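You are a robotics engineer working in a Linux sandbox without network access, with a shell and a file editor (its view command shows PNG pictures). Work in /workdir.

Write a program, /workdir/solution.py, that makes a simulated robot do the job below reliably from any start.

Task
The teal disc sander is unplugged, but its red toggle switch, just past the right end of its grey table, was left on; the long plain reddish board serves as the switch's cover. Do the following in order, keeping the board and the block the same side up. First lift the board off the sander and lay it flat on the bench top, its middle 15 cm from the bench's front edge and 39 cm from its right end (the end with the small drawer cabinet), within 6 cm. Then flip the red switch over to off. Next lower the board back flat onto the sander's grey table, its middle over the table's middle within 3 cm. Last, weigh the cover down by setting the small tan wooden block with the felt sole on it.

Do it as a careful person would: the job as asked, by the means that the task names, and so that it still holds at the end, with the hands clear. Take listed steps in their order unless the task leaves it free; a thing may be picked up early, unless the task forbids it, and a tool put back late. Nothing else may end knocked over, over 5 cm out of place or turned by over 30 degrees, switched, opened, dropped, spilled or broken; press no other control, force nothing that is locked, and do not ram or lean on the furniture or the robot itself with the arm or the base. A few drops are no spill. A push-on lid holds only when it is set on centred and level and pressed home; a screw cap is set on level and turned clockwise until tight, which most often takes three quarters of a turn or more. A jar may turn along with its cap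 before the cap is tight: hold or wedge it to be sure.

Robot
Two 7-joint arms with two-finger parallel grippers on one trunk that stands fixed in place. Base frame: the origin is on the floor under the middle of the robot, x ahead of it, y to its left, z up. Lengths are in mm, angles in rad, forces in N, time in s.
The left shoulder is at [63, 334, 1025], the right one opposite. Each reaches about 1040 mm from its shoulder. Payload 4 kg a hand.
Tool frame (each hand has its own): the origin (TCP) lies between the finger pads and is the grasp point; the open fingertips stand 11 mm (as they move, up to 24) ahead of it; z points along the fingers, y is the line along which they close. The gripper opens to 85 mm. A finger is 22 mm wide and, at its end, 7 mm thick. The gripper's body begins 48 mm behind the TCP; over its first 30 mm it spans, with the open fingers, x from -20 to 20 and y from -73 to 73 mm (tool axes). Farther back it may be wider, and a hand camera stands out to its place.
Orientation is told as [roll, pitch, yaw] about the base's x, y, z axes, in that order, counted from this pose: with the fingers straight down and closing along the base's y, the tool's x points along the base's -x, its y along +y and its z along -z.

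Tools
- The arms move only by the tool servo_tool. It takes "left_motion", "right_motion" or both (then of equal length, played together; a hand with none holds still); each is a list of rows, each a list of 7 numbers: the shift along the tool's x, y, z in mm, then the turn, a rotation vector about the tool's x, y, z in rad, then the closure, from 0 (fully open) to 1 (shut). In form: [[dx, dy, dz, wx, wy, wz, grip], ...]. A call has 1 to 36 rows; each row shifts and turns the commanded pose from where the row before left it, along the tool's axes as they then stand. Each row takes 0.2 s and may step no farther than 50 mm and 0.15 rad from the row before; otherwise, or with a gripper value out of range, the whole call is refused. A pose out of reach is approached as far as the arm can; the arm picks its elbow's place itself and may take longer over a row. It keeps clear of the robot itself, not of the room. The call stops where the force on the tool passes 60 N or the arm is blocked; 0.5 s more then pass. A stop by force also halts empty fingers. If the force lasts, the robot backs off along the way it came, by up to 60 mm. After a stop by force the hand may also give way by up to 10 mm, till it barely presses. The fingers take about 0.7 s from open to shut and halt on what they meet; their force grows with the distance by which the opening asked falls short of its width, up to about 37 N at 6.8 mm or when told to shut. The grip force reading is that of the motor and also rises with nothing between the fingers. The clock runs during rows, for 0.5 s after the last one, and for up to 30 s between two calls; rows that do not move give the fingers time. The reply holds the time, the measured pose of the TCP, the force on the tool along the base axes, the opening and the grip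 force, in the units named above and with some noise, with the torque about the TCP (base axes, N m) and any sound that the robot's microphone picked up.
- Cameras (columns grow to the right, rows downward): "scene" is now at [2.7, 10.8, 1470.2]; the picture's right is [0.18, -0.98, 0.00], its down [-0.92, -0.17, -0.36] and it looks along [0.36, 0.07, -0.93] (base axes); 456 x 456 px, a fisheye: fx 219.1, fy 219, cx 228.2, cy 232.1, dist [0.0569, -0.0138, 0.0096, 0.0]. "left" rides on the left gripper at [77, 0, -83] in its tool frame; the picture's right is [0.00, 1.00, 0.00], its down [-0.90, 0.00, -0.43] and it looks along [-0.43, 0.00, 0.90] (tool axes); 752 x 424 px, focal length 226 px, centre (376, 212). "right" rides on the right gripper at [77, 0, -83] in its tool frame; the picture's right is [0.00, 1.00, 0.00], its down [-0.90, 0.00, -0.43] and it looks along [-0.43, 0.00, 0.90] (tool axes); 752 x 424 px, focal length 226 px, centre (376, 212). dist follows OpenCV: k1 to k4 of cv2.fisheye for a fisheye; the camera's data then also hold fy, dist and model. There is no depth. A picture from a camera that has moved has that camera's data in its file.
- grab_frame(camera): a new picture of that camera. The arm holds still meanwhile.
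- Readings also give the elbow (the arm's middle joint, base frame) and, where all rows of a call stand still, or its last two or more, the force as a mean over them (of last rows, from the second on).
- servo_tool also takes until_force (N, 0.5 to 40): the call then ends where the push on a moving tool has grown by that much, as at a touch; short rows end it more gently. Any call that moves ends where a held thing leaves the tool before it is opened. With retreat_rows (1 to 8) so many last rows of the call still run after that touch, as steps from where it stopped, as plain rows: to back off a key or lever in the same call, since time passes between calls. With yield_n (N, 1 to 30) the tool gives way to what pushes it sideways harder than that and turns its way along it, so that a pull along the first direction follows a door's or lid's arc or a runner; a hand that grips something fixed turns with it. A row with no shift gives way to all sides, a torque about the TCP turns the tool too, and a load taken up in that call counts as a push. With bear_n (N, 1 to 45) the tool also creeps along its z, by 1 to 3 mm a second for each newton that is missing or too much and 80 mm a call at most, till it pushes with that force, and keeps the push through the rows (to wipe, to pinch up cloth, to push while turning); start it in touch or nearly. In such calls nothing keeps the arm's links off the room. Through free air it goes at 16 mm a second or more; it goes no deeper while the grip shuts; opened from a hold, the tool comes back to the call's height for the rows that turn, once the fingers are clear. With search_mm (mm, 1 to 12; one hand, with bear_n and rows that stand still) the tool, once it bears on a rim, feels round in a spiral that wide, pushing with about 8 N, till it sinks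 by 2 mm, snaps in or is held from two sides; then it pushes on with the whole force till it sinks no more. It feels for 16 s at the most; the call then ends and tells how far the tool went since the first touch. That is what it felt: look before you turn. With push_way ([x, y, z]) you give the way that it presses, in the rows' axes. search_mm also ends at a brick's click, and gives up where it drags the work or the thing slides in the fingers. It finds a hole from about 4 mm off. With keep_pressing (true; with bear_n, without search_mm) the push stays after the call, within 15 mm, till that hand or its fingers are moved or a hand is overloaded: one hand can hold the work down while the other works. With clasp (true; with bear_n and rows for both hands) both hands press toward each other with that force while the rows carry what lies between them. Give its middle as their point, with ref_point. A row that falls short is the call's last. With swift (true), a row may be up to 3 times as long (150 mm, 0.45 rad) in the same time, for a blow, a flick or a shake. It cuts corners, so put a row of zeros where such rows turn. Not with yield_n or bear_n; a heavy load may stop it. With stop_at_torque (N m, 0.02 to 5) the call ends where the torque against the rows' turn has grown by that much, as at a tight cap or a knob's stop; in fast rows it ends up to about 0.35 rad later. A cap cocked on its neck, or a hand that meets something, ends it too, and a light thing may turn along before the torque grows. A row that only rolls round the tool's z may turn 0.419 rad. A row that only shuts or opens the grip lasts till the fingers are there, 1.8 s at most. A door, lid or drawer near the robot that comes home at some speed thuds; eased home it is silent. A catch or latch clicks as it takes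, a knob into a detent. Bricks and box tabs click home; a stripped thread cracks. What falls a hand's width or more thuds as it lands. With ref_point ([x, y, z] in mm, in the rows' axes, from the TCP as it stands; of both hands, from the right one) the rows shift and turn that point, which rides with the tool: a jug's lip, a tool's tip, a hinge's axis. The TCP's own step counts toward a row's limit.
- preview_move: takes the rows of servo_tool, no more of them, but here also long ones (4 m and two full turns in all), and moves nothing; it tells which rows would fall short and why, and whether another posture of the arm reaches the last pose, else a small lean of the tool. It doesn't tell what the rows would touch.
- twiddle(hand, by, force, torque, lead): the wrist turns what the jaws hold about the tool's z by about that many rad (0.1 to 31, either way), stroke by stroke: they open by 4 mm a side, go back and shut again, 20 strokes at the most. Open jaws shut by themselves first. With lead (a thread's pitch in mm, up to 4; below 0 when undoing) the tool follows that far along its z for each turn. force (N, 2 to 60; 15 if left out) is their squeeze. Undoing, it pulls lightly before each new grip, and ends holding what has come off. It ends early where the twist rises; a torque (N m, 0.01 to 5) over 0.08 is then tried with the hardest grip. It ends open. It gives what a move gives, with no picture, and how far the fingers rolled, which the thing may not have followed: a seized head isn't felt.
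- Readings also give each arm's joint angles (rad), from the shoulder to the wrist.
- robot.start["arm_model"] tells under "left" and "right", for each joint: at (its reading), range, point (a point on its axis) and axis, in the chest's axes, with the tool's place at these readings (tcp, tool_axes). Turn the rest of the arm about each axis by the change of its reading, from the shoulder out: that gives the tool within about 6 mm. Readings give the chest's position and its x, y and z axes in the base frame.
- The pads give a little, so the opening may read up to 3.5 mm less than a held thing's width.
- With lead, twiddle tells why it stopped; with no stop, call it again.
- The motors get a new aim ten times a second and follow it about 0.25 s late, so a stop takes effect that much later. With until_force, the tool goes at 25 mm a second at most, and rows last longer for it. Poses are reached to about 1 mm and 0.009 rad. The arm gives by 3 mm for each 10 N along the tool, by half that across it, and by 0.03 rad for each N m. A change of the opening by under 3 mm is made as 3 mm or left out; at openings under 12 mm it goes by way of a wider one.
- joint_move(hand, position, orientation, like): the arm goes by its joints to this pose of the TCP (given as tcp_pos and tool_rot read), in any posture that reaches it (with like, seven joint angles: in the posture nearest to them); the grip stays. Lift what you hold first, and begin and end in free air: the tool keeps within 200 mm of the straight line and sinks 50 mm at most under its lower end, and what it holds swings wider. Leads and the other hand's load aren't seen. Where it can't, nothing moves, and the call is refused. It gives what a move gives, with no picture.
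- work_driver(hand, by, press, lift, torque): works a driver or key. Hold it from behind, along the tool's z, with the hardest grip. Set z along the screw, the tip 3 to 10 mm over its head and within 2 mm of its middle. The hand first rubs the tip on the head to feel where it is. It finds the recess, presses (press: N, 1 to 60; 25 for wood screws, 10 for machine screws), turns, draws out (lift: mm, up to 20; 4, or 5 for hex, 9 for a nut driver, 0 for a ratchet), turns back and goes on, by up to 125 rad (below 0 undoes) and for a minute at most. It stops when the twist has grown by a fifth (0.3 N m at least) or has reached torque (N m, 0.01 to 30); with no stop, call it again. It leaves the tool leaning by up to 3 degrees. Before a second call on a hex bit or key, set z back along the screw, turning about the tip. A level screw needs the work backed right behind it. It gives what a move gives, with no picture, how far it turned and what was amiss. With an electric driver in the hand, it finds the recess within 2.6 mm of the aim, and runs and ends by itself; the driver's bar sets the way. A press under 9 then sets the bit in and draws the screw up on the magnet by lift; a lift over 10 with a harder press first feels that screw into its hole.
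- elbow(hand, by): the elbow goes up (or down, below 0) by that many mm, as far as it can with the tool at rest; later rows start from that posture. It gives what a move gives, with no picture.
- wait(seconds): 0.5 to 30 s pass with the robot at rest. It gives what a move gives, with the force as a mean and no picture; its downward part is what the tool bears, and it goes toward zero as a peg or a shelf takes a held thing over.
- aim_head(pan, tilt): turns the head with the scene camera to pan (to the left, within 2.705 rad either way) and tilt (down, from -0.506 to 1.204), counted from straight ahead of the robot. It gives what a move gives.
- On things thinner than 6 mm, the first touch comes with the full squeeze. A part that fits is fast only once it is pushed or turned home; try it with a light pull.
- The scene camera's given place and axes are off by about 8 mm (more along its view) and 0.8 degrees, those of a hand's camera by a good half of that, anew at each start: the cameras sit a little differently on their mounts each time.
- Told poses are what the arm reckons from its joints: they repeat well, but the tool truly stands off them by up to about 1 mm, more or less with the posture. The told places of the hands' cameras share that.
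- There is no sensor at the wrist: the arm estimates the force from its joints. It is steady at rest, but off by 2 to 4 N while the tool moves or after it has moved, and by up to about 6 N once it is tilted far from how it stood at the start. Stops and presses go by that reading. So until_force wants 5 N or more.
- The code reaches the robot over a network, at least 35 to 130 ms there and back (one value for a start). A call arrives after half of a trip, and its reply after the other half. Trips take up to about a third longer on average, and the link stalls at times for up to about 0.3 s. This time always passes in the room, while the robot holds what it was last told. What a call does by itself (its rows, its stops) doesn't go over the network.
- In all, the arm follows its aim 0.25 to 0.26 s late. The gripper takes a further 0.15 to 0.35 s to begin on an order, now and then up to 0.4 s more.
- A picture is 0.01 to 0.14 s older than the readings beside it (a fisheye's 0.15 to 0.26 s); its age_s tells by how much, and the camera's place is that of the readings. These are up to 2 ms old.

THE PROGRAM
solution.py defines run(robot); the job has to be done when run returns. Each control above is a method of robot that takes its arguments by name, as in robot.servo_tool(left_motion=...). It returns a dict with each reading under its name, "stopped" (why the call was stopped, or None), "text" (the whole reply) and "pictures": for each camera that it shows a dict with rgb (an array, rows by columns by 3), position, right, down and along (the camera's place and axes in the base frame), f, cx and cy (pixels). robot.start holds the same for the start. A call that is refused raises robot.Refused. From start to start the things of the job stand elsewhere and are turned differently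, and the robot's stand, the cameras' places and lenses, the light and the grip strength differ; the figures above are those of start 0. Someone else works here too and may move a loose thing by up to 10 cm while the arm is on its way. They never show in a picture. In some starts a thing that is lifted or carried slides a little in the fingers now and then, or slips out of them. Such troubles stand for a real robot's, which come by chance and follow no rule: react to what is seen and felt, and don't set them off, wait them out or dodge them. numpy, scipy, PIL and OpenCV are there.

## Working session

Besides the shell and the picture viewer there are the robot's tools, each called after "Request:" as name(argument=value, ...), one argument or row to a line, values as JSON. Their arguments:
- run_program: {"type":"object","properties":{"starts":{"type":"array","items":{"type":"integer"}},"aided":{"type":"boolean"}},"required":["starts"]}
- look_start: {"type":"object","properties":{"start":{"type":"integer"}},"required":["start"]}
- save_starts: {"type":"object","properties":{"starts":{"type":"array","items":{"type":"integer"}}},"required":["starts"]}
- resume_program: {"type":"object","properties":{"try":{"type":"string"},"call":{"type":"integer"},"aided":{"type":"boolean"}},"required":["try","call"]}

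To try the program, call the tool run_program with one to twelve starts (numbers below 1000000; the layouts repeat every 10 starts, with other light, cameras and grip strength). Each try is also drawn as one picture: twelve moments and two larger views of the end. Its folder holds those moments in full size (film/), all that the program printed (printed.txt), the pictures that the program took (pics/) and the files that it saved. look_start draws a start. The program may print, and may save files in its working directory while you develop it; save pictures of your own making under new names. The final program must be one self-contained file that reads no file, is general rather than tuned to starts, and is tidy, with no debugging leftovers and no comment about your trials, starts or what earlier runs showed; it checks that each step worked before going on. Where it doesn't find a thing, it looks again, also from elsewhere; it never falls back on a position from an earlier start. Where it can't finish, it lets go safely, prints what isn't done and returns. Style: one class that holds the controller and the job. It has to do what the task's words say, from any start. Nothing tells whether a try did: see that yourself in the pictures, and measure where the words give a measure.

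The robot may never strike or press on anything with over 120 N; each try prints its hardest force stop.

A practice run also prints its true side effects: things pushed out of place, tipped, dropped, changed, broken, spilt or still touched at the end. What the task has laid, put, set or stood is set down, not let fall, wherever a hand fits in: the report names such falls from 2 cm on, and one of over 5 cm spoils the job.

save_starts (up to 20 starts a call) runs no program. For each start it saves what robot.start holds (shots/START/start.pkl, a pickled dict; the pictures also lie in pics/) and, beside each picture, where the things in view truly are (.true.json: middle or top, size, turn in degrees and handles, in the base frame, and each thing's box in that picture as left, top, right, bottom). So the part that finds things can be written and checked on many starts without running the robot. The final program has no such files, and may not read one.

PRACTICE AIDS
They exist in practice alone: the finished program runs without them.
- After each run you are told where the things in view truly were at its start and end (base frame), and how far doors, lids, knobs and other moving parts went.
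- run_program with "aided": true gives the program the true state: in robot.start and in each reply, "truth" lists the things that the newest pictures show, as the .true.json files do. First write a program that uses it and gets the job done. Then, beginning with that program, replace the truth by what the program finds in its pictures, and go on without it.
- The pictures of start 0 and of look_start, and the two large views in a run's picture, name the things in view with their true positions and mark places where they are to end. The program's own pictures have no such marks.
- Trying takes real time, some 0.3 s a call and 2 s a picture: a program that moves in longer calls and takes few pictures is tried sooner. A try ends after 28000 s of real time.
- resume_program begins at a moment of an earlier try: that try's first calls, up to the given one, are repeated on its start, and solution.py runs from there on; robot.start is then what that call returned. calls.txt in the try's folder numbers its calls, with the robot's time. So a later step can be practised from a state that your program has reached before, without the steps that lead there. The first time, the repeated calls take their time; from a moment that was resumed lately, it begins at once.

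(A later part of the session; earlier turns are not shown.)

```bash
cd /workdir && wc -l src.py && cat src.py | sed -n 1,420p
```

```text
1201 src.py
"""Uncover the sander's switch, flip it to off, put the cover back and weigh it down.

Poses are 4 x 4 matrices in the base frame, in mm.  The sander's own frame has its origin in the
middle of the table's top, x toward the disc, y to the left and z up.  A step that goes amiss
raises RuntimeError; the job then takes a fresh look and tries again.
"""

import contextlib
import itertools
from types import SimpleNamespace

import cv2
import numpy as np
from numpy.linalg import inv, norm
from scipy import ndimage
from scipy.optimize import least_squares
from scipy.spatial.transform import Rotation

SIDES = {"left": 1, "right": -1}
TRIES = 12

# The arms: how far elbow and wrist stay bent, and how far the shoulder turns in, and out to park.
LEAST_BEND = 0.2
FARTHEST_INWARD = 1.2
PARKED_OUTWARD = 0.6

# The hand: tool axes with the fingers down, the camera's mount and the fingers.
DOWN = np.diag([-1.0, 1.0, -1.0])
FLANGE = np.diag([-1.0, -1.0, 1.0])
MOUNT = np.array([[0, -0.9027, -0.4303, 77], [1, 0, 0, 0], [0, -0.4303, 0.9027, -83], [0, 0, 0, 1]])
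CAMERA_LEAN = 0.445
AIM_BELOW = 0.26
OPEN = 85.0
TIP_AHEAD = ([0.0, 42.0, 60.0, 72.0, 85.0], [24.0, 22.4, 19.2, 15.7, 11.0])
PAD_EDGES = (((9.8, 45.0, -15.0), (9.8, 45.0, 9.9)),
             ((9.8, 42.3, 9.9), (-9.8, 42.3, 9.9)),
             ((-9.8, 42.3, 9.9), (-9.8, 42.3, -15.0)))

# The things: half sizes of the body and of its coloured part, and that part's middle.
BOARD = SimpleNamespace(name="board", half=np.array([30.0, 160.0, 6.0]), least_support=0.5,
                        shown=np.array([30.0, 160.0, 6.0]), middle=(0.0, 0.0, 0.0))
BLOCK = SimpleNamespace(name="block", half=np.array([32.5, 22.5, 14.0]), least_support=0.7,
                        shown=np.array([31.6, 21.6, 11.0]), middle=(0.0, 0.0, 2.2))
TIPPED_BLOCK = SimpleNamespace(name="block and sole", half=BLOCK.half, least_support=0.75,
                               shown=BLOCK.half - 0.5, middle=(0.0, 0.0, 0.0))
TABLE = SimpleNamespace(name="table", half=np.array([56.0, 100.0, 0.0]), least_support=0.5,
                        shown=np.array([56.0, 100.0, 1.0]), middle=(2.0, 0.0, -1.0))

# The sander in its own frame.  Boxes are corner pairs, drums are (from x, to x, radius).
TABLE_HEIGHT = 130.0
SWITCH_PIVOT = np.array([30.0, -122.0, -70.0])
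KNOB_HEIGHT = -38.0
LEVER_BOX = ((5, -133, -130), (56, -111, -20))
FIXED_BOXES = (((-54, -100, -130), (58, 100, 0)),
               ((-18, -168, -130), (78, -95, -64)),
               ((-20, -108, -130), (275, 108, -100)),
               ((280, -900, -130), (600, 900, 600)),
               ((-900, -1500, -900), (900, 1500, -130)))
DRUMS = ((58, 88, 84), (88, 250, 72))
DRUM_AXIS_HEIGHT = 5.0

# The board's place on the bench, from the front edge and from the right end.
ASIDE = (150.0, 390.0)
# A first guess of the bench's height, which is then measured.
USUAL_BENCH_HEIGHT = 880.0

# Clearances: of a travelling hand over the bench, of a carried thing over what it passes,
# of the open fingers before they take a thing, and of a lifted thing from the bench's edge.
HEADROOM = 240.0
CARRY_HEIGHT = 25.0
HOVER = 35.0
EDGE_MARGIN = 110.0

# How far a fit may shift and turn a thing that lies askew, along and about its own axes.
FREE = (40, 40, 40, 0.3, 0.3, 0.3)

TIPPED_STANCES = Rotation.from_euler("xy", [(90, 0), (0, 90), (180, 0), (-90, 0), (0, -90)], True).as_matrix()
EDGE_SIDES = np.array([s for s in itertools.product((-1, 0, 1), repeat=3) if s.count(0) == 1])
EDGE_AXES = 1 - np.abs(EDGE_SIDES)


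def turn(x=0.0, y=0.0, z=0.0):
    """Return the rotation about the fixed x, y and z axes, in that order."""
    return Rotation.from_euler("xyz", [x, y, z]).as_matrix()


def pose(at=(0.0, 0.0, 0.0), axes=None):
    matrix = np.eye(4)
    matrix[:3, 3] = at
    if axes is not None:
        matrix[:3, :3] = axes
    return matrix


def nudge(amounts):
    """Return the pose made of a shift and a rotation vector."""
    return pose(amounts[:3], cv2.Rodrigues(amounts[3:])[0])


def moved(poses, points):
    """Return the points (n by 3) carried by one pose, or by each of several."""
    return np.asarray(points, float) @ np.swapaxes(poses[..., :3, :3], -1, -2) + poses[..., None, :3, 3]


def raised(frame, by):
    return pose((0, 0, by)) @ frame


def backed(tool, by):
    return tool @ pose((0, 0, -by))


def heading(frame):
    return np.arctan2(frame[1, 0], frame[0, 0])


def tilt(frame):
    return np.arccos(np.clip(frame[2, 2], -1, 1))


def tipped(frame):
    return tilt(frame) > 0.8


def turned_over(one, other):
    """Tell whether two poses of a thing have different sides up."""
    return norm(one[2, :3] - other[2, :3]) > 1


def sliding(frame):
    """Return how far a fit may shift and turn a thing that stays on the face that it rests on."""
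    up = np.arange(3) == np.abs(frame[2, :3]).argmax()
    return np.r_[40 * ~up, 0.3 * up]


def apart(one, other):
    """Return the distance and the angle between two poses."""
    cosine = (np.trace(one[:3, :3].T @ other[:3, :3]) - 1) / 2
    return norm(one[:3, 3] - other[:3, 3]), np.arccos(np.clip(cosine, -1, 1))


def within(one, other, distance, angle):
    return bool(np.all(np.less(apart(one, other), (distance, angle))))


def along(way, step, twist):
    """Return poses at most step mm and twist rad apart that lead through the poses of a way."""
    legs = [way[0][None]]
    for begin, end in zip(way, way[1:]):
        distance, angle = apart(begin, end)
        count = max(1, int(np.ceil(max(distance / step, angle / twist))))
        share = np.arange(1, count + 1)[:, None] / count
        spin = Rotation.from_matrix(begin[:3, :3].T @ end[:3, :3]).as_rotvec()
        leg = np.tile(np.eye(4), (count, 1, 1))
        leg[:, :3, :3] = begin[:3, :3] @ Rotation.from_rotvec(share * spin).as_matrix()
        leg[:, :3, 3] = begin[:3, 3] + share * (end[:3, 3] - begin[:3, 3])
        legs.append(leg)
    return np.concatenate(legs)


def box_edges(half, count):
    """Return points along the twelve edges of a box round the origin."""
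    shares = np.linspace(-1, 1, count)[:, None, None]
    return ((EDGE_SIDES + shares * EDGE_AXES) * half).reshape(-1, 3)


def beside_box(points, low, high):
    """Return how far points lie outside a box.  Its top is a rest: just above it counts as clear."""
    beyond = np.maximum(np.asarray(low) - points, points - np.asarray(high))
    beyond[..., 2] = 20 + 10 * (points[..., 2] - high[2])
    return norm(np.maximum(beyond, 0), axis=-1) + np.minimum(beyond.max(axis=-1), 0)


def tip_ahead(opening):
    return np.interp(opening, *TIP_AHEAD)


def finger_parts(opening):
    """Return the corners of the pads and of their links in the tool frame."""
    gap, tip = opening / 2, tip_ahead(opening)
    pad = ((gap, tip), (gap + 7.5, tip), (gap + 14, tip - 38), (gap, tip - 38))
    link = ((gap, tip - 40), (gap + 30, tip - 46), (62 + opening / 8, -85), (5, -80))
    return [np.array([(x, side * y, z) for x in (-width, width) for y, z in outline])
            for side in (-1, 1) for outline, width in ((pad, 11), (link, 20))]


def hand_points(*openings):
    """Return points on the fingers, the camera and the wrist in the tool frame."""
    points = [np.linspace(part[i], part[j], 3) for opening in openings for part in finger_parts(opening)
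              for i, j in ((0, 1), (1, 2), (4, 5), (5, 6), (1, 5), (2, 6))]
    points.append(box_edges(np.array([22.0, 24.0, 20.0]), 3) + (84, 0, -94))
    angles = np.linspace(0, 2 * np.pi, 12, endpoint=False)
    for z, radius in ((-78, 42), (-115, 48), (-160, 50), (-220, 50), (-310, 55)):
        points.append(np.c_[radius * np.cos(angles), radius * np.sin(angles), np.full(12, z)])
    return np.unique(np.concatenate(points).round(1), axis=0)


def aimed(point, height, yaw, slant):
    """Return the tool pose whose camera, at a height, shows a point just above the fingers."""
    axes = turn(0, CAMERA_LEAN + slant - AIM_BELOW, yaw + np.pi) @ DOWN
    back = (height - point[2]) * np.tan(slant)
    eye = np.array([point[0] - back * np.cos(yaw), point[1] - back * np.sin(yaw), height])
    return pose(eye - axes @ MOUNT[:3, 3], axes)


def disc(size):
    return cv2.getStructuringElement(cv2.MORPH_ELLIPSE, (size, size))


def grown(mask, size):
    return cv2.dilate(mask.astype(np.uint8), disc(size)).astype(bool)


def pixels(view, points):
    """Return where points in the camera's frame show in the picture."""
    return view.centre + view.f * points[..., :2] / np.maximum(points[..., 2:], 1.0)


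def paint(image, view, points):
    """Fill the part of an image in which a convex body, given in the camera's frame, shows."""
    cv2.fillConvexPoly(image, cv2.convexHull(pixels(view, points).astype(np.int32)), 1)


def sample(image, spots, beyond=0.0):
    where = [spots[..., 1], spots[..., 0]]
    return ndimage.map_coordinates(np.asarray(image, np.float32), where, order=1, cval=beyond)


def behind(view, image, points):
    """Return an image's values where points in the base frame show."""
    return sample(image, pixels(view, moved(inv(view.eye), points)))


def rays(view, spots):
    return np.c_[(spots - view.centre) / view.f, np.ones(len(spots))]


def on_plane(eye, sights, height):
    """Return the points at which a camera's rays come down to a height."""
    sights = sights @ eye[:3, :3].T
    sights[:, 2] = np.minimum(sights[:, 2], -0.01)
    return eye[:3, 3] + sights * (height - eye[2, 3]) / sights[:, 2:]


def spots_of(mask):
    return np.argwhere(mask)[:, ::-1].astype(float)


class SanderJob:
    """The controller of both arms and the job that it does."""

    def __init__(self, robot):
        self.robot = robot
        self.state = robot.start
        self.hand = None
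        self.opening = dict.fromkeys(SIDES, OPEN)
        self.bench_tint = {}
        self.mount_error = {}
        self.recent_views = []
        self.bench_height = USUAL_BENCH_HEIGHT
        self.corner = None
        self.sander = None
        self.seen = {}
        self.set_down_gently = set()
        self.failed_grips = []
        self.arms = {}
        for hand, model in robot.start["arm_model"].items():
            joint = np.array(model["point"])
            shoulder = np.array([*joint[0, :2], joint[1, 2]]) + robot.start["chest position"]
            links = norm([joint[3] - joint[1], joint[5] - joint[3], model["tcp"] - joint[5]], axis=1)
            limits = np.array(model["range"])
            limits[[3, 5], 0] = LEAST_BEND
            limits[0, 1] = FARTHEST_INWARD
            self.arms[hand] = SimpleNamespace(shoulder=shoulder, links=links, limits=limits)

    # ----------------------------------------------------------------- pictures

    def look(self):
        """Return a view: the camera's pose and the picture's colours relative to the bench top's."""
        picture = self.robot.grab_frame(camera=self.hand)["pictures"][self.hand]
        logs = np.log(cv2.GaussianBlur(picture["rgb"].astype(np.float32), (0, 0), 1.1) + 4)
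        red, yellow, light = logs[..., 0] - logs[..., 1], logs[..., 1] - logs[..., 2], logs[..., 1]
        light = light - np.percentile(light, 90)
        glare = logs[..., 0] > np.log(250)
        tint = self.find_bench_tint(np.stack([red, yellow], axis=-1)[(light > -0.6) & ~glare][::5])
        red, yellow = red - tint[0], yellow - tint[1]
        # In glare the red channel clips, so that wood reads less red than it is.
        redder = np.maximum(red + np.clip(1.5 * red, 0, 0.06), 0.45 * yellow)
        red = np.where(glare & (yellow > -0.13), redder, red)
        error = self.mount_error.get(self.hand, np.eye(4))
        axes = Rotation.from_matrix(np.c_[picture["right"], picture["down"], picture["along"]])
        view = SimpleNamespace(rgb=picture["rgb"], red=red, yellow=yellow, light=light,
                               f=picture["f"], centre=np.array([picture["cx"], picture["cy"]]) - 0.5,
                               eye=pose(picture["position"], axes.as_matrix()) @ error, masks={}, rims={})

        mount = inv(MOUNT @ error)
        blind = np.ones(light.shape, np.uint8)
        blind[1:-1, 1:-1] = 0
        palm = box_edges(np.array([23.0, 36.0, 12.0]), 2) + (0, 0, -64)
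        for part in [palm, *finger_parts(self.grip_width())]:
            paint(blind, view, moved(mount, part))
        view.blind = grown(blind, 9)
        return view

    def find_bench_tint(self, tints):
        """Return the bench top's colour in this camera: the most common of the warm, bright ones."""
        tint = self.bench_tint.get(self.hand)
        if tint is None:
            bins = np.arange(-0.3, 0.9, 0.02)
            weights = np.exp(3 * np.clip(tints.sum(axis=1), -1, 1))
            counts = np.histogram2d(*tints.T, bins=(bins, bins), weights=weights)[0]
            peak = np.unravel_index(ndimage.gaussian_filter(counts, 1).argmax(), counts.shape)
            tint = bins[list(peak)] + 0.01
        for _ in range(3):
            alike = tints[norm(tints - tint, axis=1) < 0.07]
            if len(alike) > 1000:
                tint = np.median(alike, axis=0)
        if self.sander is not None:
            self.bench_tint[self.hand] = tint
        return tint

    def mask(self, view, name):
        """Return the pixels that have the colour of the named thing."""
        if name not in view.masks:
            red, yellow, light = view.red, view.yellow, view.light
            if name == "bench":
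                mask = (np.hypot(red / 0.09, yellow / 0.12) < 1) & (light > -1.1)
            elif name == "lit bench":
                mask = self.mask(view, "bench") & (light > -0.6) & ~view.blind
            elif name == "board":
                mask = (red > 0.095) & (red < 0.32) & (np.abs(yellow) < 0.14) & (light > -2.8)
            elif name == "table":
                mask = (np.hypot(red + 0.13, yellow + 0.24) < 0.14) & (light > -1.2)
            elif name == "teal":
                mask = (red < -0.36) & (np.abs(yellow + 0.25) < 0.15) & (light > -2.0)
            elif name == "knob":
                mask = (red > 0.62) & (light > -2.6)
            else:
                bare = ((np.hypot(red, yellow) < 0.06) & (light > -1.1)).astype(np.float32)
                bench = cv2.blur(bare * (red + yellow), (91, 91)) / (cv2.blur(bare, (91, 91)) + 0.02)
                warmth = red + yellow - bench
                mask = ((warmth > 0.07) & (red > 0) & (red < 0.25) & (light > -2.6)
                        & (yellow > np.maximum(0.3 * red, 1.5 * red - 0.15)) & (yellow < 0.13 + 2 * red))
                if name == TIPPED_BLOCK.name:
                    felt = (warmth < -0.06) & (red > -0.2) & (yellow > -0.3) & (light > -1.5)
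                    mask = cv2.morphologyEx((mask | felt).astype(np.uint8), cv2.MORPH_CLOSE, disc(5))
            speck = disc(3 if name == "knob" else 5)
            view.masks[name] = cv2.morphologyEx(mask.astype(np.uint8), cv2.MORPH_OPEN, speck).astype(bool)
        return view.masks[name]

    def rim(self, view, thing):
        """Return the pixels on the outlines of a thing's colour, and those where it may be hidden."""
        if thing.name not in view.rims:
            solid = cv2.morphologyEx(self.mask(view, thing.name).astype(np.uint8), cv2.MORPH_CLOSE, disc(7))
            solid = ndimage.binary_fill_holes(solid)
            hidden = view.blind | grown(self.mask(view, "board"), 11) if thing is TABLE else view.blind
            edge = solid & ~ndimage.binary_erosion(solid) & ~hidden
            view.rims[thing.name] = SimpleNamespace(spots=spots_of(edge), hidden=hidden,
                                                    distance=ndimage.distance_transform_edt(~edge))
        return view.rims[thing.name]

    def match_grain(self, views):
        """Return, for each pair of views, their two poses and their rays to the same marks on the bench."""
        finder, marks = cv2.SIFT_create(contrastThreshold=0.01, enable_precise_upscale=True), []
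        for view in views:
            bare = (self.mask(view, "bench") & ~view.blind).astype(np.uint8)
            keys, looks = finder.detectAndCompute(cv2.cvtColor(view.rgb, cv2.COLOR_RGB2GRAY), bare)
            if len(keys) > 20:
                sights = rays(view, cv2.KeyPoint_convert(keys))
                marks.append((view.eye, sights, looks, on_plane(view.eye, sights, self.bench_height)))
        pairs = []
        for (eye, sights, looks, places), (other_eye, other_sights, other_looks, other_places) \
                in itertools.combinations(marks, 2):
            near = norm(places[:, None] - other_places, axis=-1) < 80
            near &= (norm(places - eye[:3, 3], axis=1) < 750)[:, None]
            rivals = cv2.BFMatcher().knnMatch(looks, other_looks, 2, mask=near.astype(np.uint8))
            best = [two[0] for two in rivals if len(two) == 2 and two[0].distance < 0.7 * two[1].distance]
            pairs.append((eye, sights[[match.queryIdx for match in best]],
                          other_eye, other_sights[[match.trainIdx for match in best]]))
        return pairs

    @staticmethod
    def find_pads(views):
        """Return points round the open pads, the ways outward, where they show and the camera's rough shift."""
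        points, outward = [], []
        for side, edge in itertools.product((-1, 1), PAD_EDGES):
            ends = moved(inv(MOUNT), np.multiply(edge, (1, side, 1)))
            run, rise = np.diff(pixels(views[0], ends), axis=0)[0]
            points.extend(np.linspace(*ends, 10)[1:-1])
            outward.extend([side * np.array([-rise, run]) / np.hypot(run, rise)] * 8)
        points, outward = np.array(points), np.array(outward)
        light = np.max([view.light for view in views], axis=0)

        shifts = np.array(list(itertools.product(np.arange(-18.0, 19.0), repeat=3)))
        spots = pixels(views[0], points - shifts[:, None])
        contrast = np.tanh(sample(light, spots + 2 * outward) - sample(light, spots - 2 * outward))
        best = contrast.sum(axis=1).argmax()

        spots = spots[best] + np.linspace(-3, 3, 61)[:, None, None] * outward
        slopes = sample(np.exp(light), spots + 0.7 * outward) - sample(np.exp(light), spots - 0.7 * outward)
        return points, outward, spots[slopes.argmax(axis=0), np.arange(len(points))], shifts[best]

    def calibrate(self, views):
        """Work out how the camera sits on its mount, and the bench's height, from the pads and the grain."""
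        pairs = self.match_grain(views)
        if sum(len(pair[1]) for pair in pairs) < 60:
            return False
        points, outward, spots, shift = self.find_pads(views)
        units = np.array([6, 6, 6, 0.008, 0.008, 0.008, 2 if self.mount_error else 30])

        def misfits(amounts):
            error, height = nudge((amounts * units)[:6]), self.bench_height + amounts[6] * units[6]
            pads = 2 * ((pixels(views[0], moved(inv(error), points)) - spots) * outward).sum(axis=1)
            grain = [on_plane(eye @ error, sights, height) - on_plane(other @ error, others, height)
                     for eye, sights, other, others in pairs]
            return np.concatenate([pads, np.concatenate(grain)[:, :2].ravel(), amounts])

        best = np.r_[shift, np.zeros(4)] / units
        for scale in (15.0, 4.0, 1.5):
            best = least_squares(misfits, best, loss="cauchy", f_scale=scale).x
```

```bash
cd /workdir && sed -n 420,820p src.py
```

```text
            best = least_squares(misfits, best, loss="cauchy", f_scale=scale).x
        left_over = np.abs(misfits(best))
        if np.percentile(left_over[:len(points)], 70) > 3 or np.median(left_over) > 2.5:
            return False
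        if not self.mount_error:
            self.bench_height += best[6] * units[6]
        self.mount_error[self.hand] = nudge((best * units)[:6])
        for view in views:
            view.eye = view.eye @ self.mount_error[self.hand]
        return True

    # ----------------------------------------------------------- finding things

    @staticmethod
    def silhouette(view, thing, frame):
        """Return the edges that bound a thing in a view, and their lines for rays, in pixels."""
        local = inv(view.eye) @ frame @ pose(thing.middle)
        bounding = (EDGE_SIDES * inv(local)[:3, 3] > thing.shown).sum(axis=1) == 1
        middles = moved(local, EDGE_SIDES[bounding] * thing.shown)
        spans = (EDGE_AXES[bounding] * thing.shown) @ local[:3, :3].T
        lines = np.cross(middles, spans)
        lines *= (-view.f * np.sign(lines @ local[:3, 3]) / (norm(lines[:, :2], axis=1) + 1e-9))[:, None]
        return middles, spans, lines

    def fit(self, views, thing, guess, slack, freedom):
        """Return the pose, about slack mm from a guess at most, whose outline best fits the views."""
        directions = np.diag(freedom)[np.nonzero(freedom)]
        scales = [view.f / norm(view.eye[:3, 3] - guess[:3, 3]) for view in views]

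        def gaps(amounts, sights):
            frame = guess @ nudge(amounts @ directions)
            return [(sight @ self.silhouette(view, thing, frame)[2].T).max(axis=1, initial=-1e3) + 0.5
                    for view, sight in zip(views, sights)]

        amounts = np.zeros(len(directions))
        sights = [rays(view, self.rim(view, thing).spots) for view in views]
        sights = [sight[np.abs(gap) < 2.5 * slack * scale + 6]
                  for sight, gap, scale in zip(sights, gaps(amounts, sights), scales)]
        scales = np.repeat(scales, [len(sight) for sight in sights])
        for reach in np.geomspace(slack, 1.0, 12):
            gap = np.concatenate(gaps(amounts, sights))
            slopes = np.array([np.concatenate(gaps(amounts + change, sights)) - gap
                               for change in 1e-3 * np.eye(len(amounts))]) / 1e-3
            weighted = slopes * np.clip(1 - (gap / (2 + reach * scales)) ** 2, 0, None) ** 2
            stiffness = weighted @ slopes.T + 30 * np.eye(len(amounts))
            amounts = amounts - np.linalg.solve(stiffness, weighted @ gap + 30 * amounts)
        return guess @ nudge(amounts @ directions)

    def support(self, views, thing, frame):
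        """Return the share of a thing's outline, as far as it is in sight, that the views bear out."""
        hits = sighted = 0.0
        for view in views:
            rim = self.rim(view, thing)
            middles, spans, _ = self.silhouette(view, thing, frame)
            points = middles[:, None] + np.linspace(-0.95, 0.95, 20)[:, None] * spans[:, None]
            spots = pixels(view, points)
            lengths = norm(np.gradient(spots, axis=1), axis=-1)
            weights = lengths * (sample(rim.hidden, spots, 1.0) < 0.5) * (points[..., 2] > 20)
            close = 1.5 + 1.2 * view.f / np.maximum(points[..., 2], 20)
            hits += (weights * (sample(rim.distance, spots, 99) < close)).sum()
            sighted += weights.sum()
        return hits / max(sighted, 70.0 * len(views))

    def best_fit(self, views, thing, guesses, slack, freedom=None):
        """Return the support and the pose of the best of the fits from some guesses."""
        fits = [self.fit(views, thing, guess, slack, freedom or sliding(guess)) for guess in guesses]
        rated = [(self.support(views, thing, fit), fit) for fit in fits]
        return max(rated, key=lambda pair: pair[0], default=(0.0, None))

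    def search(self, view, thing, middle, radius, yaws, stance=np.eye(3)):
        """Return the likeliest level poses of a thing, in a square round a middle and at its height."""
        cell = 5.0 if thing is BOARD else 3.0
        shown = np.abs(stance @ thing.shown)
        steps = np.arange(-radius, radius, cell)
        x, y = np.meshgrid(middle[0] + steps, middle[1] + steps)
        points = np.stack([x, y, np.full_like(x, middle[2])], axis=-1)
        votes = np.where(self.mask(view, thing.name), 1.0, -1.0) * ~self.rim(view, thing).hidden
        votes = behind(view, votes, points + (0, 0, shown[2] / 2))
        size = int(norm(shown[:2]) / cell) + 5
        x, y = np.meshgrid(*[np.arange(-size, size + 1) * cell] * 2)
        scores = []
        for yaw in yaws:
            cos, sin = np.cos(yaw), np.sin(yaw)
            beyond = np.maximum(np.abs(x * cos + y * sin) - shown[0], np.abs(y * cos - x * sin) - shown[1])
            inside, ring = beyond < 0, (beyond > cell) & (beyond < 4 * cell)
            kernel = inside / inside.sum() - 0.7 * ring / ring.sum()
            scores.append(cv2.filter2D(votes, -1, kernel, borderType=cv2.BORDER_CONSTANT))
        best, which = np.max(scores, axis=0), np.argmax(scores, axis=0)
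        peaks = np.argwhere((best == ndimage.maximum_filter(best, 15)) & (best > 0.3))
        peaks = sorted(map(tuple, peaks), key=lambda peak: -best[peak])[:3]
        return [pose(points[peak], turn(z=yaws[which[peak]]) @ stance) for peak in peaks]

    def bench_heading(self, view):
        """Return the bench's direction from front to back, by its longest straight edge, or None."""
        top = ndimage.binary_fill_holes(self.mask(view, "lit bench"))
        sharp = norm(np.gradient(view.light), axis=0) > 0.05
        edge = top & ~ndimage.binary_erosion(top) & sharp & ~grown(view.blind, 5)
        points = on_plane(view.eye, rays(view, spots_of(edge)), self.bench_height)[:, :2]
        points = points[norm(points - view.eye[:2, 3], axis=1) < 900]
        if len(points) < 200:
            return None

        def straightness(yaw):
            depths = points @ (np.cos(yaw), np.sin(yaw))
            counts = np.histogram(depths, np.arange(-1500, 1500, 2))[0].astype(float)
            return ndimage.gaussian_filter1d(counts, 1).max()

        return max(np.arange(-1.3, 1.3, 0.003), key=straightness)

    def find_corner(self, view):
        """Return the pose of the bench's front right corner, or None."""
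        yaw = self.bench_heading(view)
        if yaw is None or abs(yaw - heading(self.sander)) > 0.2:
            return None
        below = pose((*view.eye[:2, 3], self.bench_height), turn(z=yaw))
        steps = np.arange(-800.0, 800.0, 2.0)
        grid = moved(below, np.stack(np.broadcast_arrays(steps[:, None], steps, 0.0), axis=-1))
        top, sighted = behind(view, self.mask(view, "lit bench"), grid), behind(view, ~view.blind, grid)

        def first_row(top, sighted):
            share = top.sum(axis=1) / np.maximum(sighted.sum(axis=1), 80)
            begin = max(np.argmax(ndimage.minimum_filter1d(share, 15) > 0.25) - 20, 15)
            row = begin + np.diff(ndimage.gaussian_filter1d(share, 1))[begin:begin + 25].argmax()
            ends_there = share[row - 15:row - 5].max() < 0.2 < share[row + 5:row + 10].mean()
            return row if ends_there and sighted[row - 15].sum() > 60 else None

        front = first_row(top, sighted)
        if front is None:
            return None
        right = first_row(top[front:front + 200].T, sighted[front:front + 200].T)
        return None if right is None else below @ pose((steps[front], steps[right], 0))

    def spot_sander(self, view):
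        """Return the size of the sander's teal body in a view and the sander's rough pose."""
        yaw = self.bench_heading(view)
        teal = spots_of(self.mask(view, "teal") & ~view.blind)
        if yaw is None or len(teal) < 600:
            return 0, None
        body = np.median(on_plane(view.eye, rays(view, teal), self.bench_height + TABLE_HEIGHT), axis=0)
        return len(teal), pose(body, turn(z=yaw)) @ pose((-170, 0, 0))

    def find_table(self, view):
        """Return the pose of the sander's table, which has the teal motor behind it, or None."""
        middle = (*self.sander[:2, 3], self.bench_height + TABLE_HEIGHT)
        motor = box_edges(np.array([30, 20, 0]), 3) + (120, 0, 65)
        guesses = [guess @ pose((-TABLE.middle[0], 0, 0))
                   for guess in self.search(view, TABLE, middle, 260, [heading(self.corner)])
                   if behind(view, self.mask(view, "teal"), moved(guess, motor)).mean() > 0.5]
        support, table = self.best_fit([view], TABLE, guesses, 15, (30, 30, 0, 0, 0, 0.01))
        return table if support > TABLE.least_support else None

    def find_knob(self, view):
        """Return the switch's red knob in the sander's frame, or None."""
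        labels, count = ndimage.label(self.mask(view, "knob") & ~view.blind)
        for blob in sorted((spots_of(labels == 1 + index) for index in range(count)), key=len, reverse=True):
            sight = rays(view, blob.mean(axis=0)[None])
            knob = moved(inv(self.sander), on_plane(view.eye, sight, self.sander[2, 3] + KNOB_HEIGHT))[0]
            if len(blob) > 20 and np.all(np.abs(knob - SWITCH_PIVOT)[:2] < (28, 12)):
                return knob
        return None

    def rests(self, thing):
        """Return the heights of a thing's middle on each of the tops that it may lie flat on."""
        tops = [0.0, TABLE_HEIGHT] + [TABLE_HEIGHT + 2 * BOARD.half[2]] * (thing is BLOCK)
        return self.bench_height + thing.half[2] + np.array(tops)

    def lies_flat(self, thing, frame):
        """Tell whether a pose differs from a flat rest by no more than a fit may err."""
        rise = np.abs(frame[2, :2] * thing.half[:2])
        above = frame[2, 3] - self.rests(thing)
        return np.any((above > -12) & (above < 5)) and rise.max() < 9 and tilt(frame) < 0.5

    def find_tipped_block(self, views, near, radius, yaws):
        """Return the support and the pose of a block that lies on its side or its back on the bench."""
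        guesses = []
        for view, stance in itertools.product(views, TIPPED_STANCES[:3]):
            middle = (*near[:2], self.bench_height + np.abs(stance[2] @ BLOCK.half))
            guesses += self.search(view, TIPPED_BLOCK, middle, radius, yaws, stance)
        support, frame = self.best_fit(views, TIPPED_BLOCK, guesses, 8)
        if support < TIPPED_BLOCK.least_support:
            return 0.0, None
        facings, woods = [], []
        for view in views:
            facings.append(moved(inv(frame), [view.eye[:3, 3]])[0, 2])
            face = box_edges(BLOCK.half * (0.5, 0.5, 0), 3) + (0, 0, np.sign(facings[-1]) * BLOCK.half[2])
            wood_or_felt = np.where(self.mask(view, BLOCK.name), 1, -1) * self.mask(view, TIPPED_BLOCK.name)
            woods.append(behind(view, wood_or_felt * ~view.blind, moved(frame, face)).mean())
        wood_on_top = np.dot(facings, woods) / np.abs(facings).sum()
        if wood_on_top < 0:
            frame = frame @ pose(axes=turn(x=np.pi))
        return (support, frame) if tipped(frame) and abs(wood_on_top) > 0.6 else (0.0, None)

    def find(self, views, thing, near, radius):
        """Return the pose of the board or the block, flat or not, that the views bear out, or None."""
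        yaws = np.arange(0, np.pi, np.pi / (36 if thing is BOARD else 12))

        def guesses(heights):
            return [guess for height in heights for view in views
                    for guess in self.search(view, thing, (*near[:2], height), radius, yaws)]

        flat_support, flat = self.best_fit(views, thing, guesses(self.rests(thing)), 8)
        if flat_support > 0.85:
            return flat
        if thing is BLOCK:
            support, frame = self.find_tipped_block(views, near, radius, yaws)
            if support > flat_support + 0.1:
                return frame
            if flat_support > 0.5 and norm(flat[:3, 3] - near) < 12:
                return flat
        leans = (-0.5, -0.2, 0.2, 0.5) if thing is BOARD else (0.0,)
        askew = [guess @ pose(axes=turn(x=lean))
                 for guess in guesses(self.bench_height + np.array([45, 90])) for lean in leans]
        _, frame = self.best_fit(views, thing, askew, 30, FREE)
        rough_fits = [fit for fit in (flat, frame) if fit is not None]
        support, frame = self.best_fit(views, thing, rough_fits, 12, FREE)
        if support > max(flat_support + 0.1, thing.least_support) and not self.lies_flat(thing, frame):
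            return frame
        return flat if flat_support > thing.least_support else None

    # ------------------------------------------------------ reach and clearance

    def joints(self, hand, tools):
        """Return the joint angles, elbow up, that put the tool at each of some poses."""
        arm, side = self.arms[hand], SIDES[hand]
        upper, fore, last = arm.links
        wrist = tools[:, :3, 3] - last * tools[:, :3, 2] - arm.shoulder
        span = norm(wrist, axis=1)
        yaw = np.arctan2(wrist[:, 1], wrist[:, 0])
        bend = np.arccos(np.clip((span ** 2 - upper ** 2 - fore ** 2) / (2 * upper * fore), -1, 1))
        pitch = np.arccos(wrist[:, 2] / span) - np.arctan2(fore * np.sin(bend), upper + fore * np.cos(bend))
        forearm = Rotation.from_euler("ZY", np.c_[yaw, pitch + bend])
        roll, flex, spin = (forearm.inv() * Rotation.from_matrix(tools[:, :3, :3] @ FLANGE)).as_euler("ZYZ").T
        return np.c_[-side * yaw, pitch, np.zeros_like(yaw), bend, side * roll, flex, side * spin]

    def forward(self, hand, joints):
        """Return the tool's pose for each row of joint angles."""
        arm, side = self.arms[hand], SIDES[hand]
        yaw, pitch, _, bend, roll, flex, spin = (joints * (-side, 1, 1, 1, side, 1, side)).T
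        upper = Rotation.from_euler("ZY", np.c_[yaw, pitch])
        fore = Rotation.from_euler("ZY", np.c_[yaw, pitch + bend])
        last = fore * Rotation.from_euler("ZYZ", np.c_[roll, flex, spin])
        tools = np.tile(np.eye(4), (len(joints), 1, 1))
        tools[:, :3, :3] = last.as_matrix() @ FLANGE
        tools[:, :3, 3] = arm.shoulder + sum(link.apply((0, 0, length))
                                             for link, length in zip((upper, fore, last), arm.links))
        return tools

    def leeway(self, hand, tools):
        """Return, for each tool pose, the angle that is left to the nearest joint limit."""
        joints, arm = self.joints(hand, tools), self.arms[hand]
        wrist = tools[:, :2, 3] - arm.links[2] * tools[:, :2, 2] - arm.shoulder[:2]
        overhead = (norm(wrist, axis=1) - 80) / 300
        return np.c_[joints - arm.limits[:, 0], arm.limits[:, 1] - joints, overhead].min(axis=1)

    def gap(self, points, boxes):
        """Return, for each set of points, their least distance from the sander and some posed boxes."""
        local = moved(inv(self.sander), points)
        radius = np.hypot(local[..., 1], local[..., 2] - DRUM_AXIS_HEIGHT)
        gaps = [beside_box(local, *box) for box in FIXED_BOXES]
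        gaps += [beside_box(moved(inv(frame), points), *box) for frame, box in boxes]
        gaps += [np.maximum(np.maximum(front - local[..., 0], local[..., 0] - back), radius - size)
                 for front, back, size in DRUMS]
        return np.min(gaps, axis=(0, -1))

    def clutter(self, points):
        """Return, for each set of points, a cost for seeming to lie in the other things on the bench."""
        hits, sightings = np.zeros(points.shape[:-1]), 0.3
        for view in self.recent_views:
            if "other" not in view.masks:
                known = (self.mask(view, "bench") | self.mask(view, "board")).astype(np.uint8)
                if BLOCK.name in self.seen:
                    paint(known, view, moved(inv(view.eye) @ self.seen[BLOCK.name], box_edges(BLOCK.half, 2)))
                view.masks["other"] = grown(~grown(known, 9), 19) & ~view.blind
            hits = hits + behind(view, view.masks["other"], points)
            sightings = sightings + behind(view, ~view.blind, points)
        x, y, z = np.moveaxis(moved(inv(self.sander), points), -1, 0)
        front = (inv(self.sander) @ self.corner)[0, 3]
        exposed = (x > front) & (np.abs(y) > 175) & (z < HEADROOM - TABLE_HEIGHT)
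        return np.sqrt(1 + 2 * (exposed * (hits / sightings) ** 4).sum(axis=-1)) - 1

    def strain(self, hand, tools, points, boxes):
        """Return a cost for each tool pose that grows as a joint limit or an obstacle comes near."""
        leeway, gap = self.leeway(hand, tools), self.gap(moved(tools, points), boxes)
        cost = 4 * np.clip(0.35 - leeway, 0, None) + (np.clip(20 - gap, 0, None) / 10) ** 2
        return np.where((leeway > 0.05) & (gap > 3), cost, np.inf)

    # ------------------------------------------------------------------- moving

    def tool(self):
        return pose(self.state[f"{self.hand}_tcp_pos"], turn(*self.state[f"{self.hand}_tool_rot"]) @ DOWN)

    def grip_width(self):
        return self.state[f"{self.hand}_grip_width"]

    def servo(self, steps, **options):
        """Play steps of the tool; return why the robot stopped short, if it did."""
        rows = np.c_[steps, np.full(len(steps), 1 - self.opening[self.hand] / OPEN)].tolist()
        for first in range(0, len(rows), 36):
            try:
                self.state = self.robot.servo_tool(**{f"{self.hand}_motion": rows[first:first + 36]}, **options)
            except self.robot.Refused as refusal:
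                return f"refused: {refusal}"
            if self.state["stopped"]:
                return self.state["stopped"]
        return None

    def set_opening(self, opening):
        if opening != self.opening[self.hand]:
            self.opening[self.hand] = opening
            self.servo(np.zeros((2, 6)))

    def move(self, way, step, twist=0.13, **options):
        """Lead the tool through some poses; return why the robot stopped short, if it did."""
        poses = along([self.tool(), *way], step, twist)
        steps = inv(poses[:-1]) @ poses[1:]
        return self.servo(np.c_[steps[:, :3, 3], Rotation.from_matrix(steps[:, :3, :3]).as_rotvec()], **options)

    def go(self, way, step, twist=0.13, **options):
        """Lead the tool through some poses and make sure that it arrives."""
        stopped = self.move(way, step, twist, **options)
        if stopped:
            raise RuntimeError(f"the {self.hand} arm was stopped: {stopped}")
        if not within(self.tool(), way[-1], 8, 0.06):
            raise RuntimeError(f"the {self.hand} arm fell short of its goal")

    def swing(self, tool):
        """Move the arm by its joints to a pose, elbow up; return whether the robot accepted that."""
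        angles = Rotation.from_matrix(tool[:3, :3] @ DOWN).as_euler("xyz")
        try:
            self.state = self.robot.joint_move(hand=self.hand, position=tool[:3, 3].tolist(),
                                               orientation=angles.tolist(),
                                               like=self.joints(self.hand, tool[None])[0].tolist())
        except self.robot.Refused:
            return False
        if self.state["stopped"]:
            raise RuntimeError(f"the {self.hand} arm was stopped: {self.state['stopped']}")
        return True

    def travel(self, tool):
        """Take the hand to a pose: up from the shoulder, over all that is on the bench, and down."""
        step = 40 if self.opening[self.hand] else 20
        ends = self.joints(self.hand, np.array([self.tool(), tool]))
        points = hand_points(self.opening[self.hand])

        def poses(begin, end):
            return self.forward(self.hand, np.linspace(begin, end, 2 + int(np.abs(end - begin).max() / 0.09)))

        for lifts in sorted(itertools.product(np.arange(0, 0.9, 0.08), repeat=2), key=norm):
            tops = ends - np.outer(lifts, np.eye(7)[1])
            across = poses(*tops)
            if moved(across, points)[..., 2].min() > self.bench_height + HEADROOM:
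                break
        if lifts[0]:
            self.go(poses(ends[0], tops[0])[1:], step)
        if not self.swing(across[-1]):
            self.go(across[1:], step)
        if lifts[1]:
            self.go(poses(tops[1], ends[1])[1:], step)

    def lookout(self, yaw):
        """Return the hand's pose high before its shoulder, the camera looking ahead."""
        shoulder = self.arms[self.hand].shoulder
        ahead = shoulder + turn(z=yaw + 0.08 * SIDES[self.hand]) @ (575, 0, self.bench_height - shoulder[2])
        return aimed(ahead, self.bench_height + 470, yaw, 0.56)

    def park(self):
        """Take the hand up and out to its side, away from the work and from the other arm."""
        self.travel(self.lookout(PARKED_OUTWARD * SIDES[self.hand]))
        return True

    def look_at(self, point, side=0.0, slant=0.45, height=380.0, yaw=None):
        """Return a view of a point from as near to the wanted side, slant and height as the arm can."""
        if yaw is None:
            yaw = np.arctan2(*(point - self.arms[self.hand].shoulder)[1::-1])
        changes = sorted(itertools.product(np.linspace(-1.5, 1.5, 13), np.linspace(-0.6, 0.6, 9)),
                         key=lambda change: np.hypot(change[0], 2 * change[1]))
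        tools = np.array([aimed(point, self.bench_height + height, yaw + side + aside, slant + flatter)
                          for aside, flatter in changes if -0.3 < slant + flatter < 0.95])
        lowest = moved(tools, hand_points(OPEN))[..., 2].min(axis=1)
        tools[:, 2, 3] += np.clip(self.bench_height + HEADROOM + 10 - lowest, 0, None)
        usable = self.leeway(self.hand, tools) > 0.2
        if not usable.any():
            raise RuntimeError(f"the {self.hand} camera can't be aimed there")
        self.travel(tools[usable.argmax()])
        self.set_opening(OPEN)
        view = self.look()
        self.recent_views = self.recent_views[-5:] + [view]
        return view

    def engage(self, hand):
        """Make a hand the working one; the first time, calibrate its camera over the bench."""
        if hand != self.hand:
            self.park()
            self.hand = hand
        if hand in self.mount_error:
            return
        sides = [moved(self.sander, [(-20, y, -TABLE_HEIGHT), (60, y / 2, -TABLE_HEIGHT)]) for y in (-280, 280)]
        views = []
        for spot, nearby in sorted(sides, key=lambda side: abs(norm(side[0] - self.arms[hand].shoulder) - 560)):
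            views += [self.look_at(spot, 1.2, 0.2, 360), self.look_at(spot, 0, 0.26, 500),
                      self.look_at(spot, -1.2, 0.2, 360), self.look_at(nearby, -0.4, 0.26, 450)]
```

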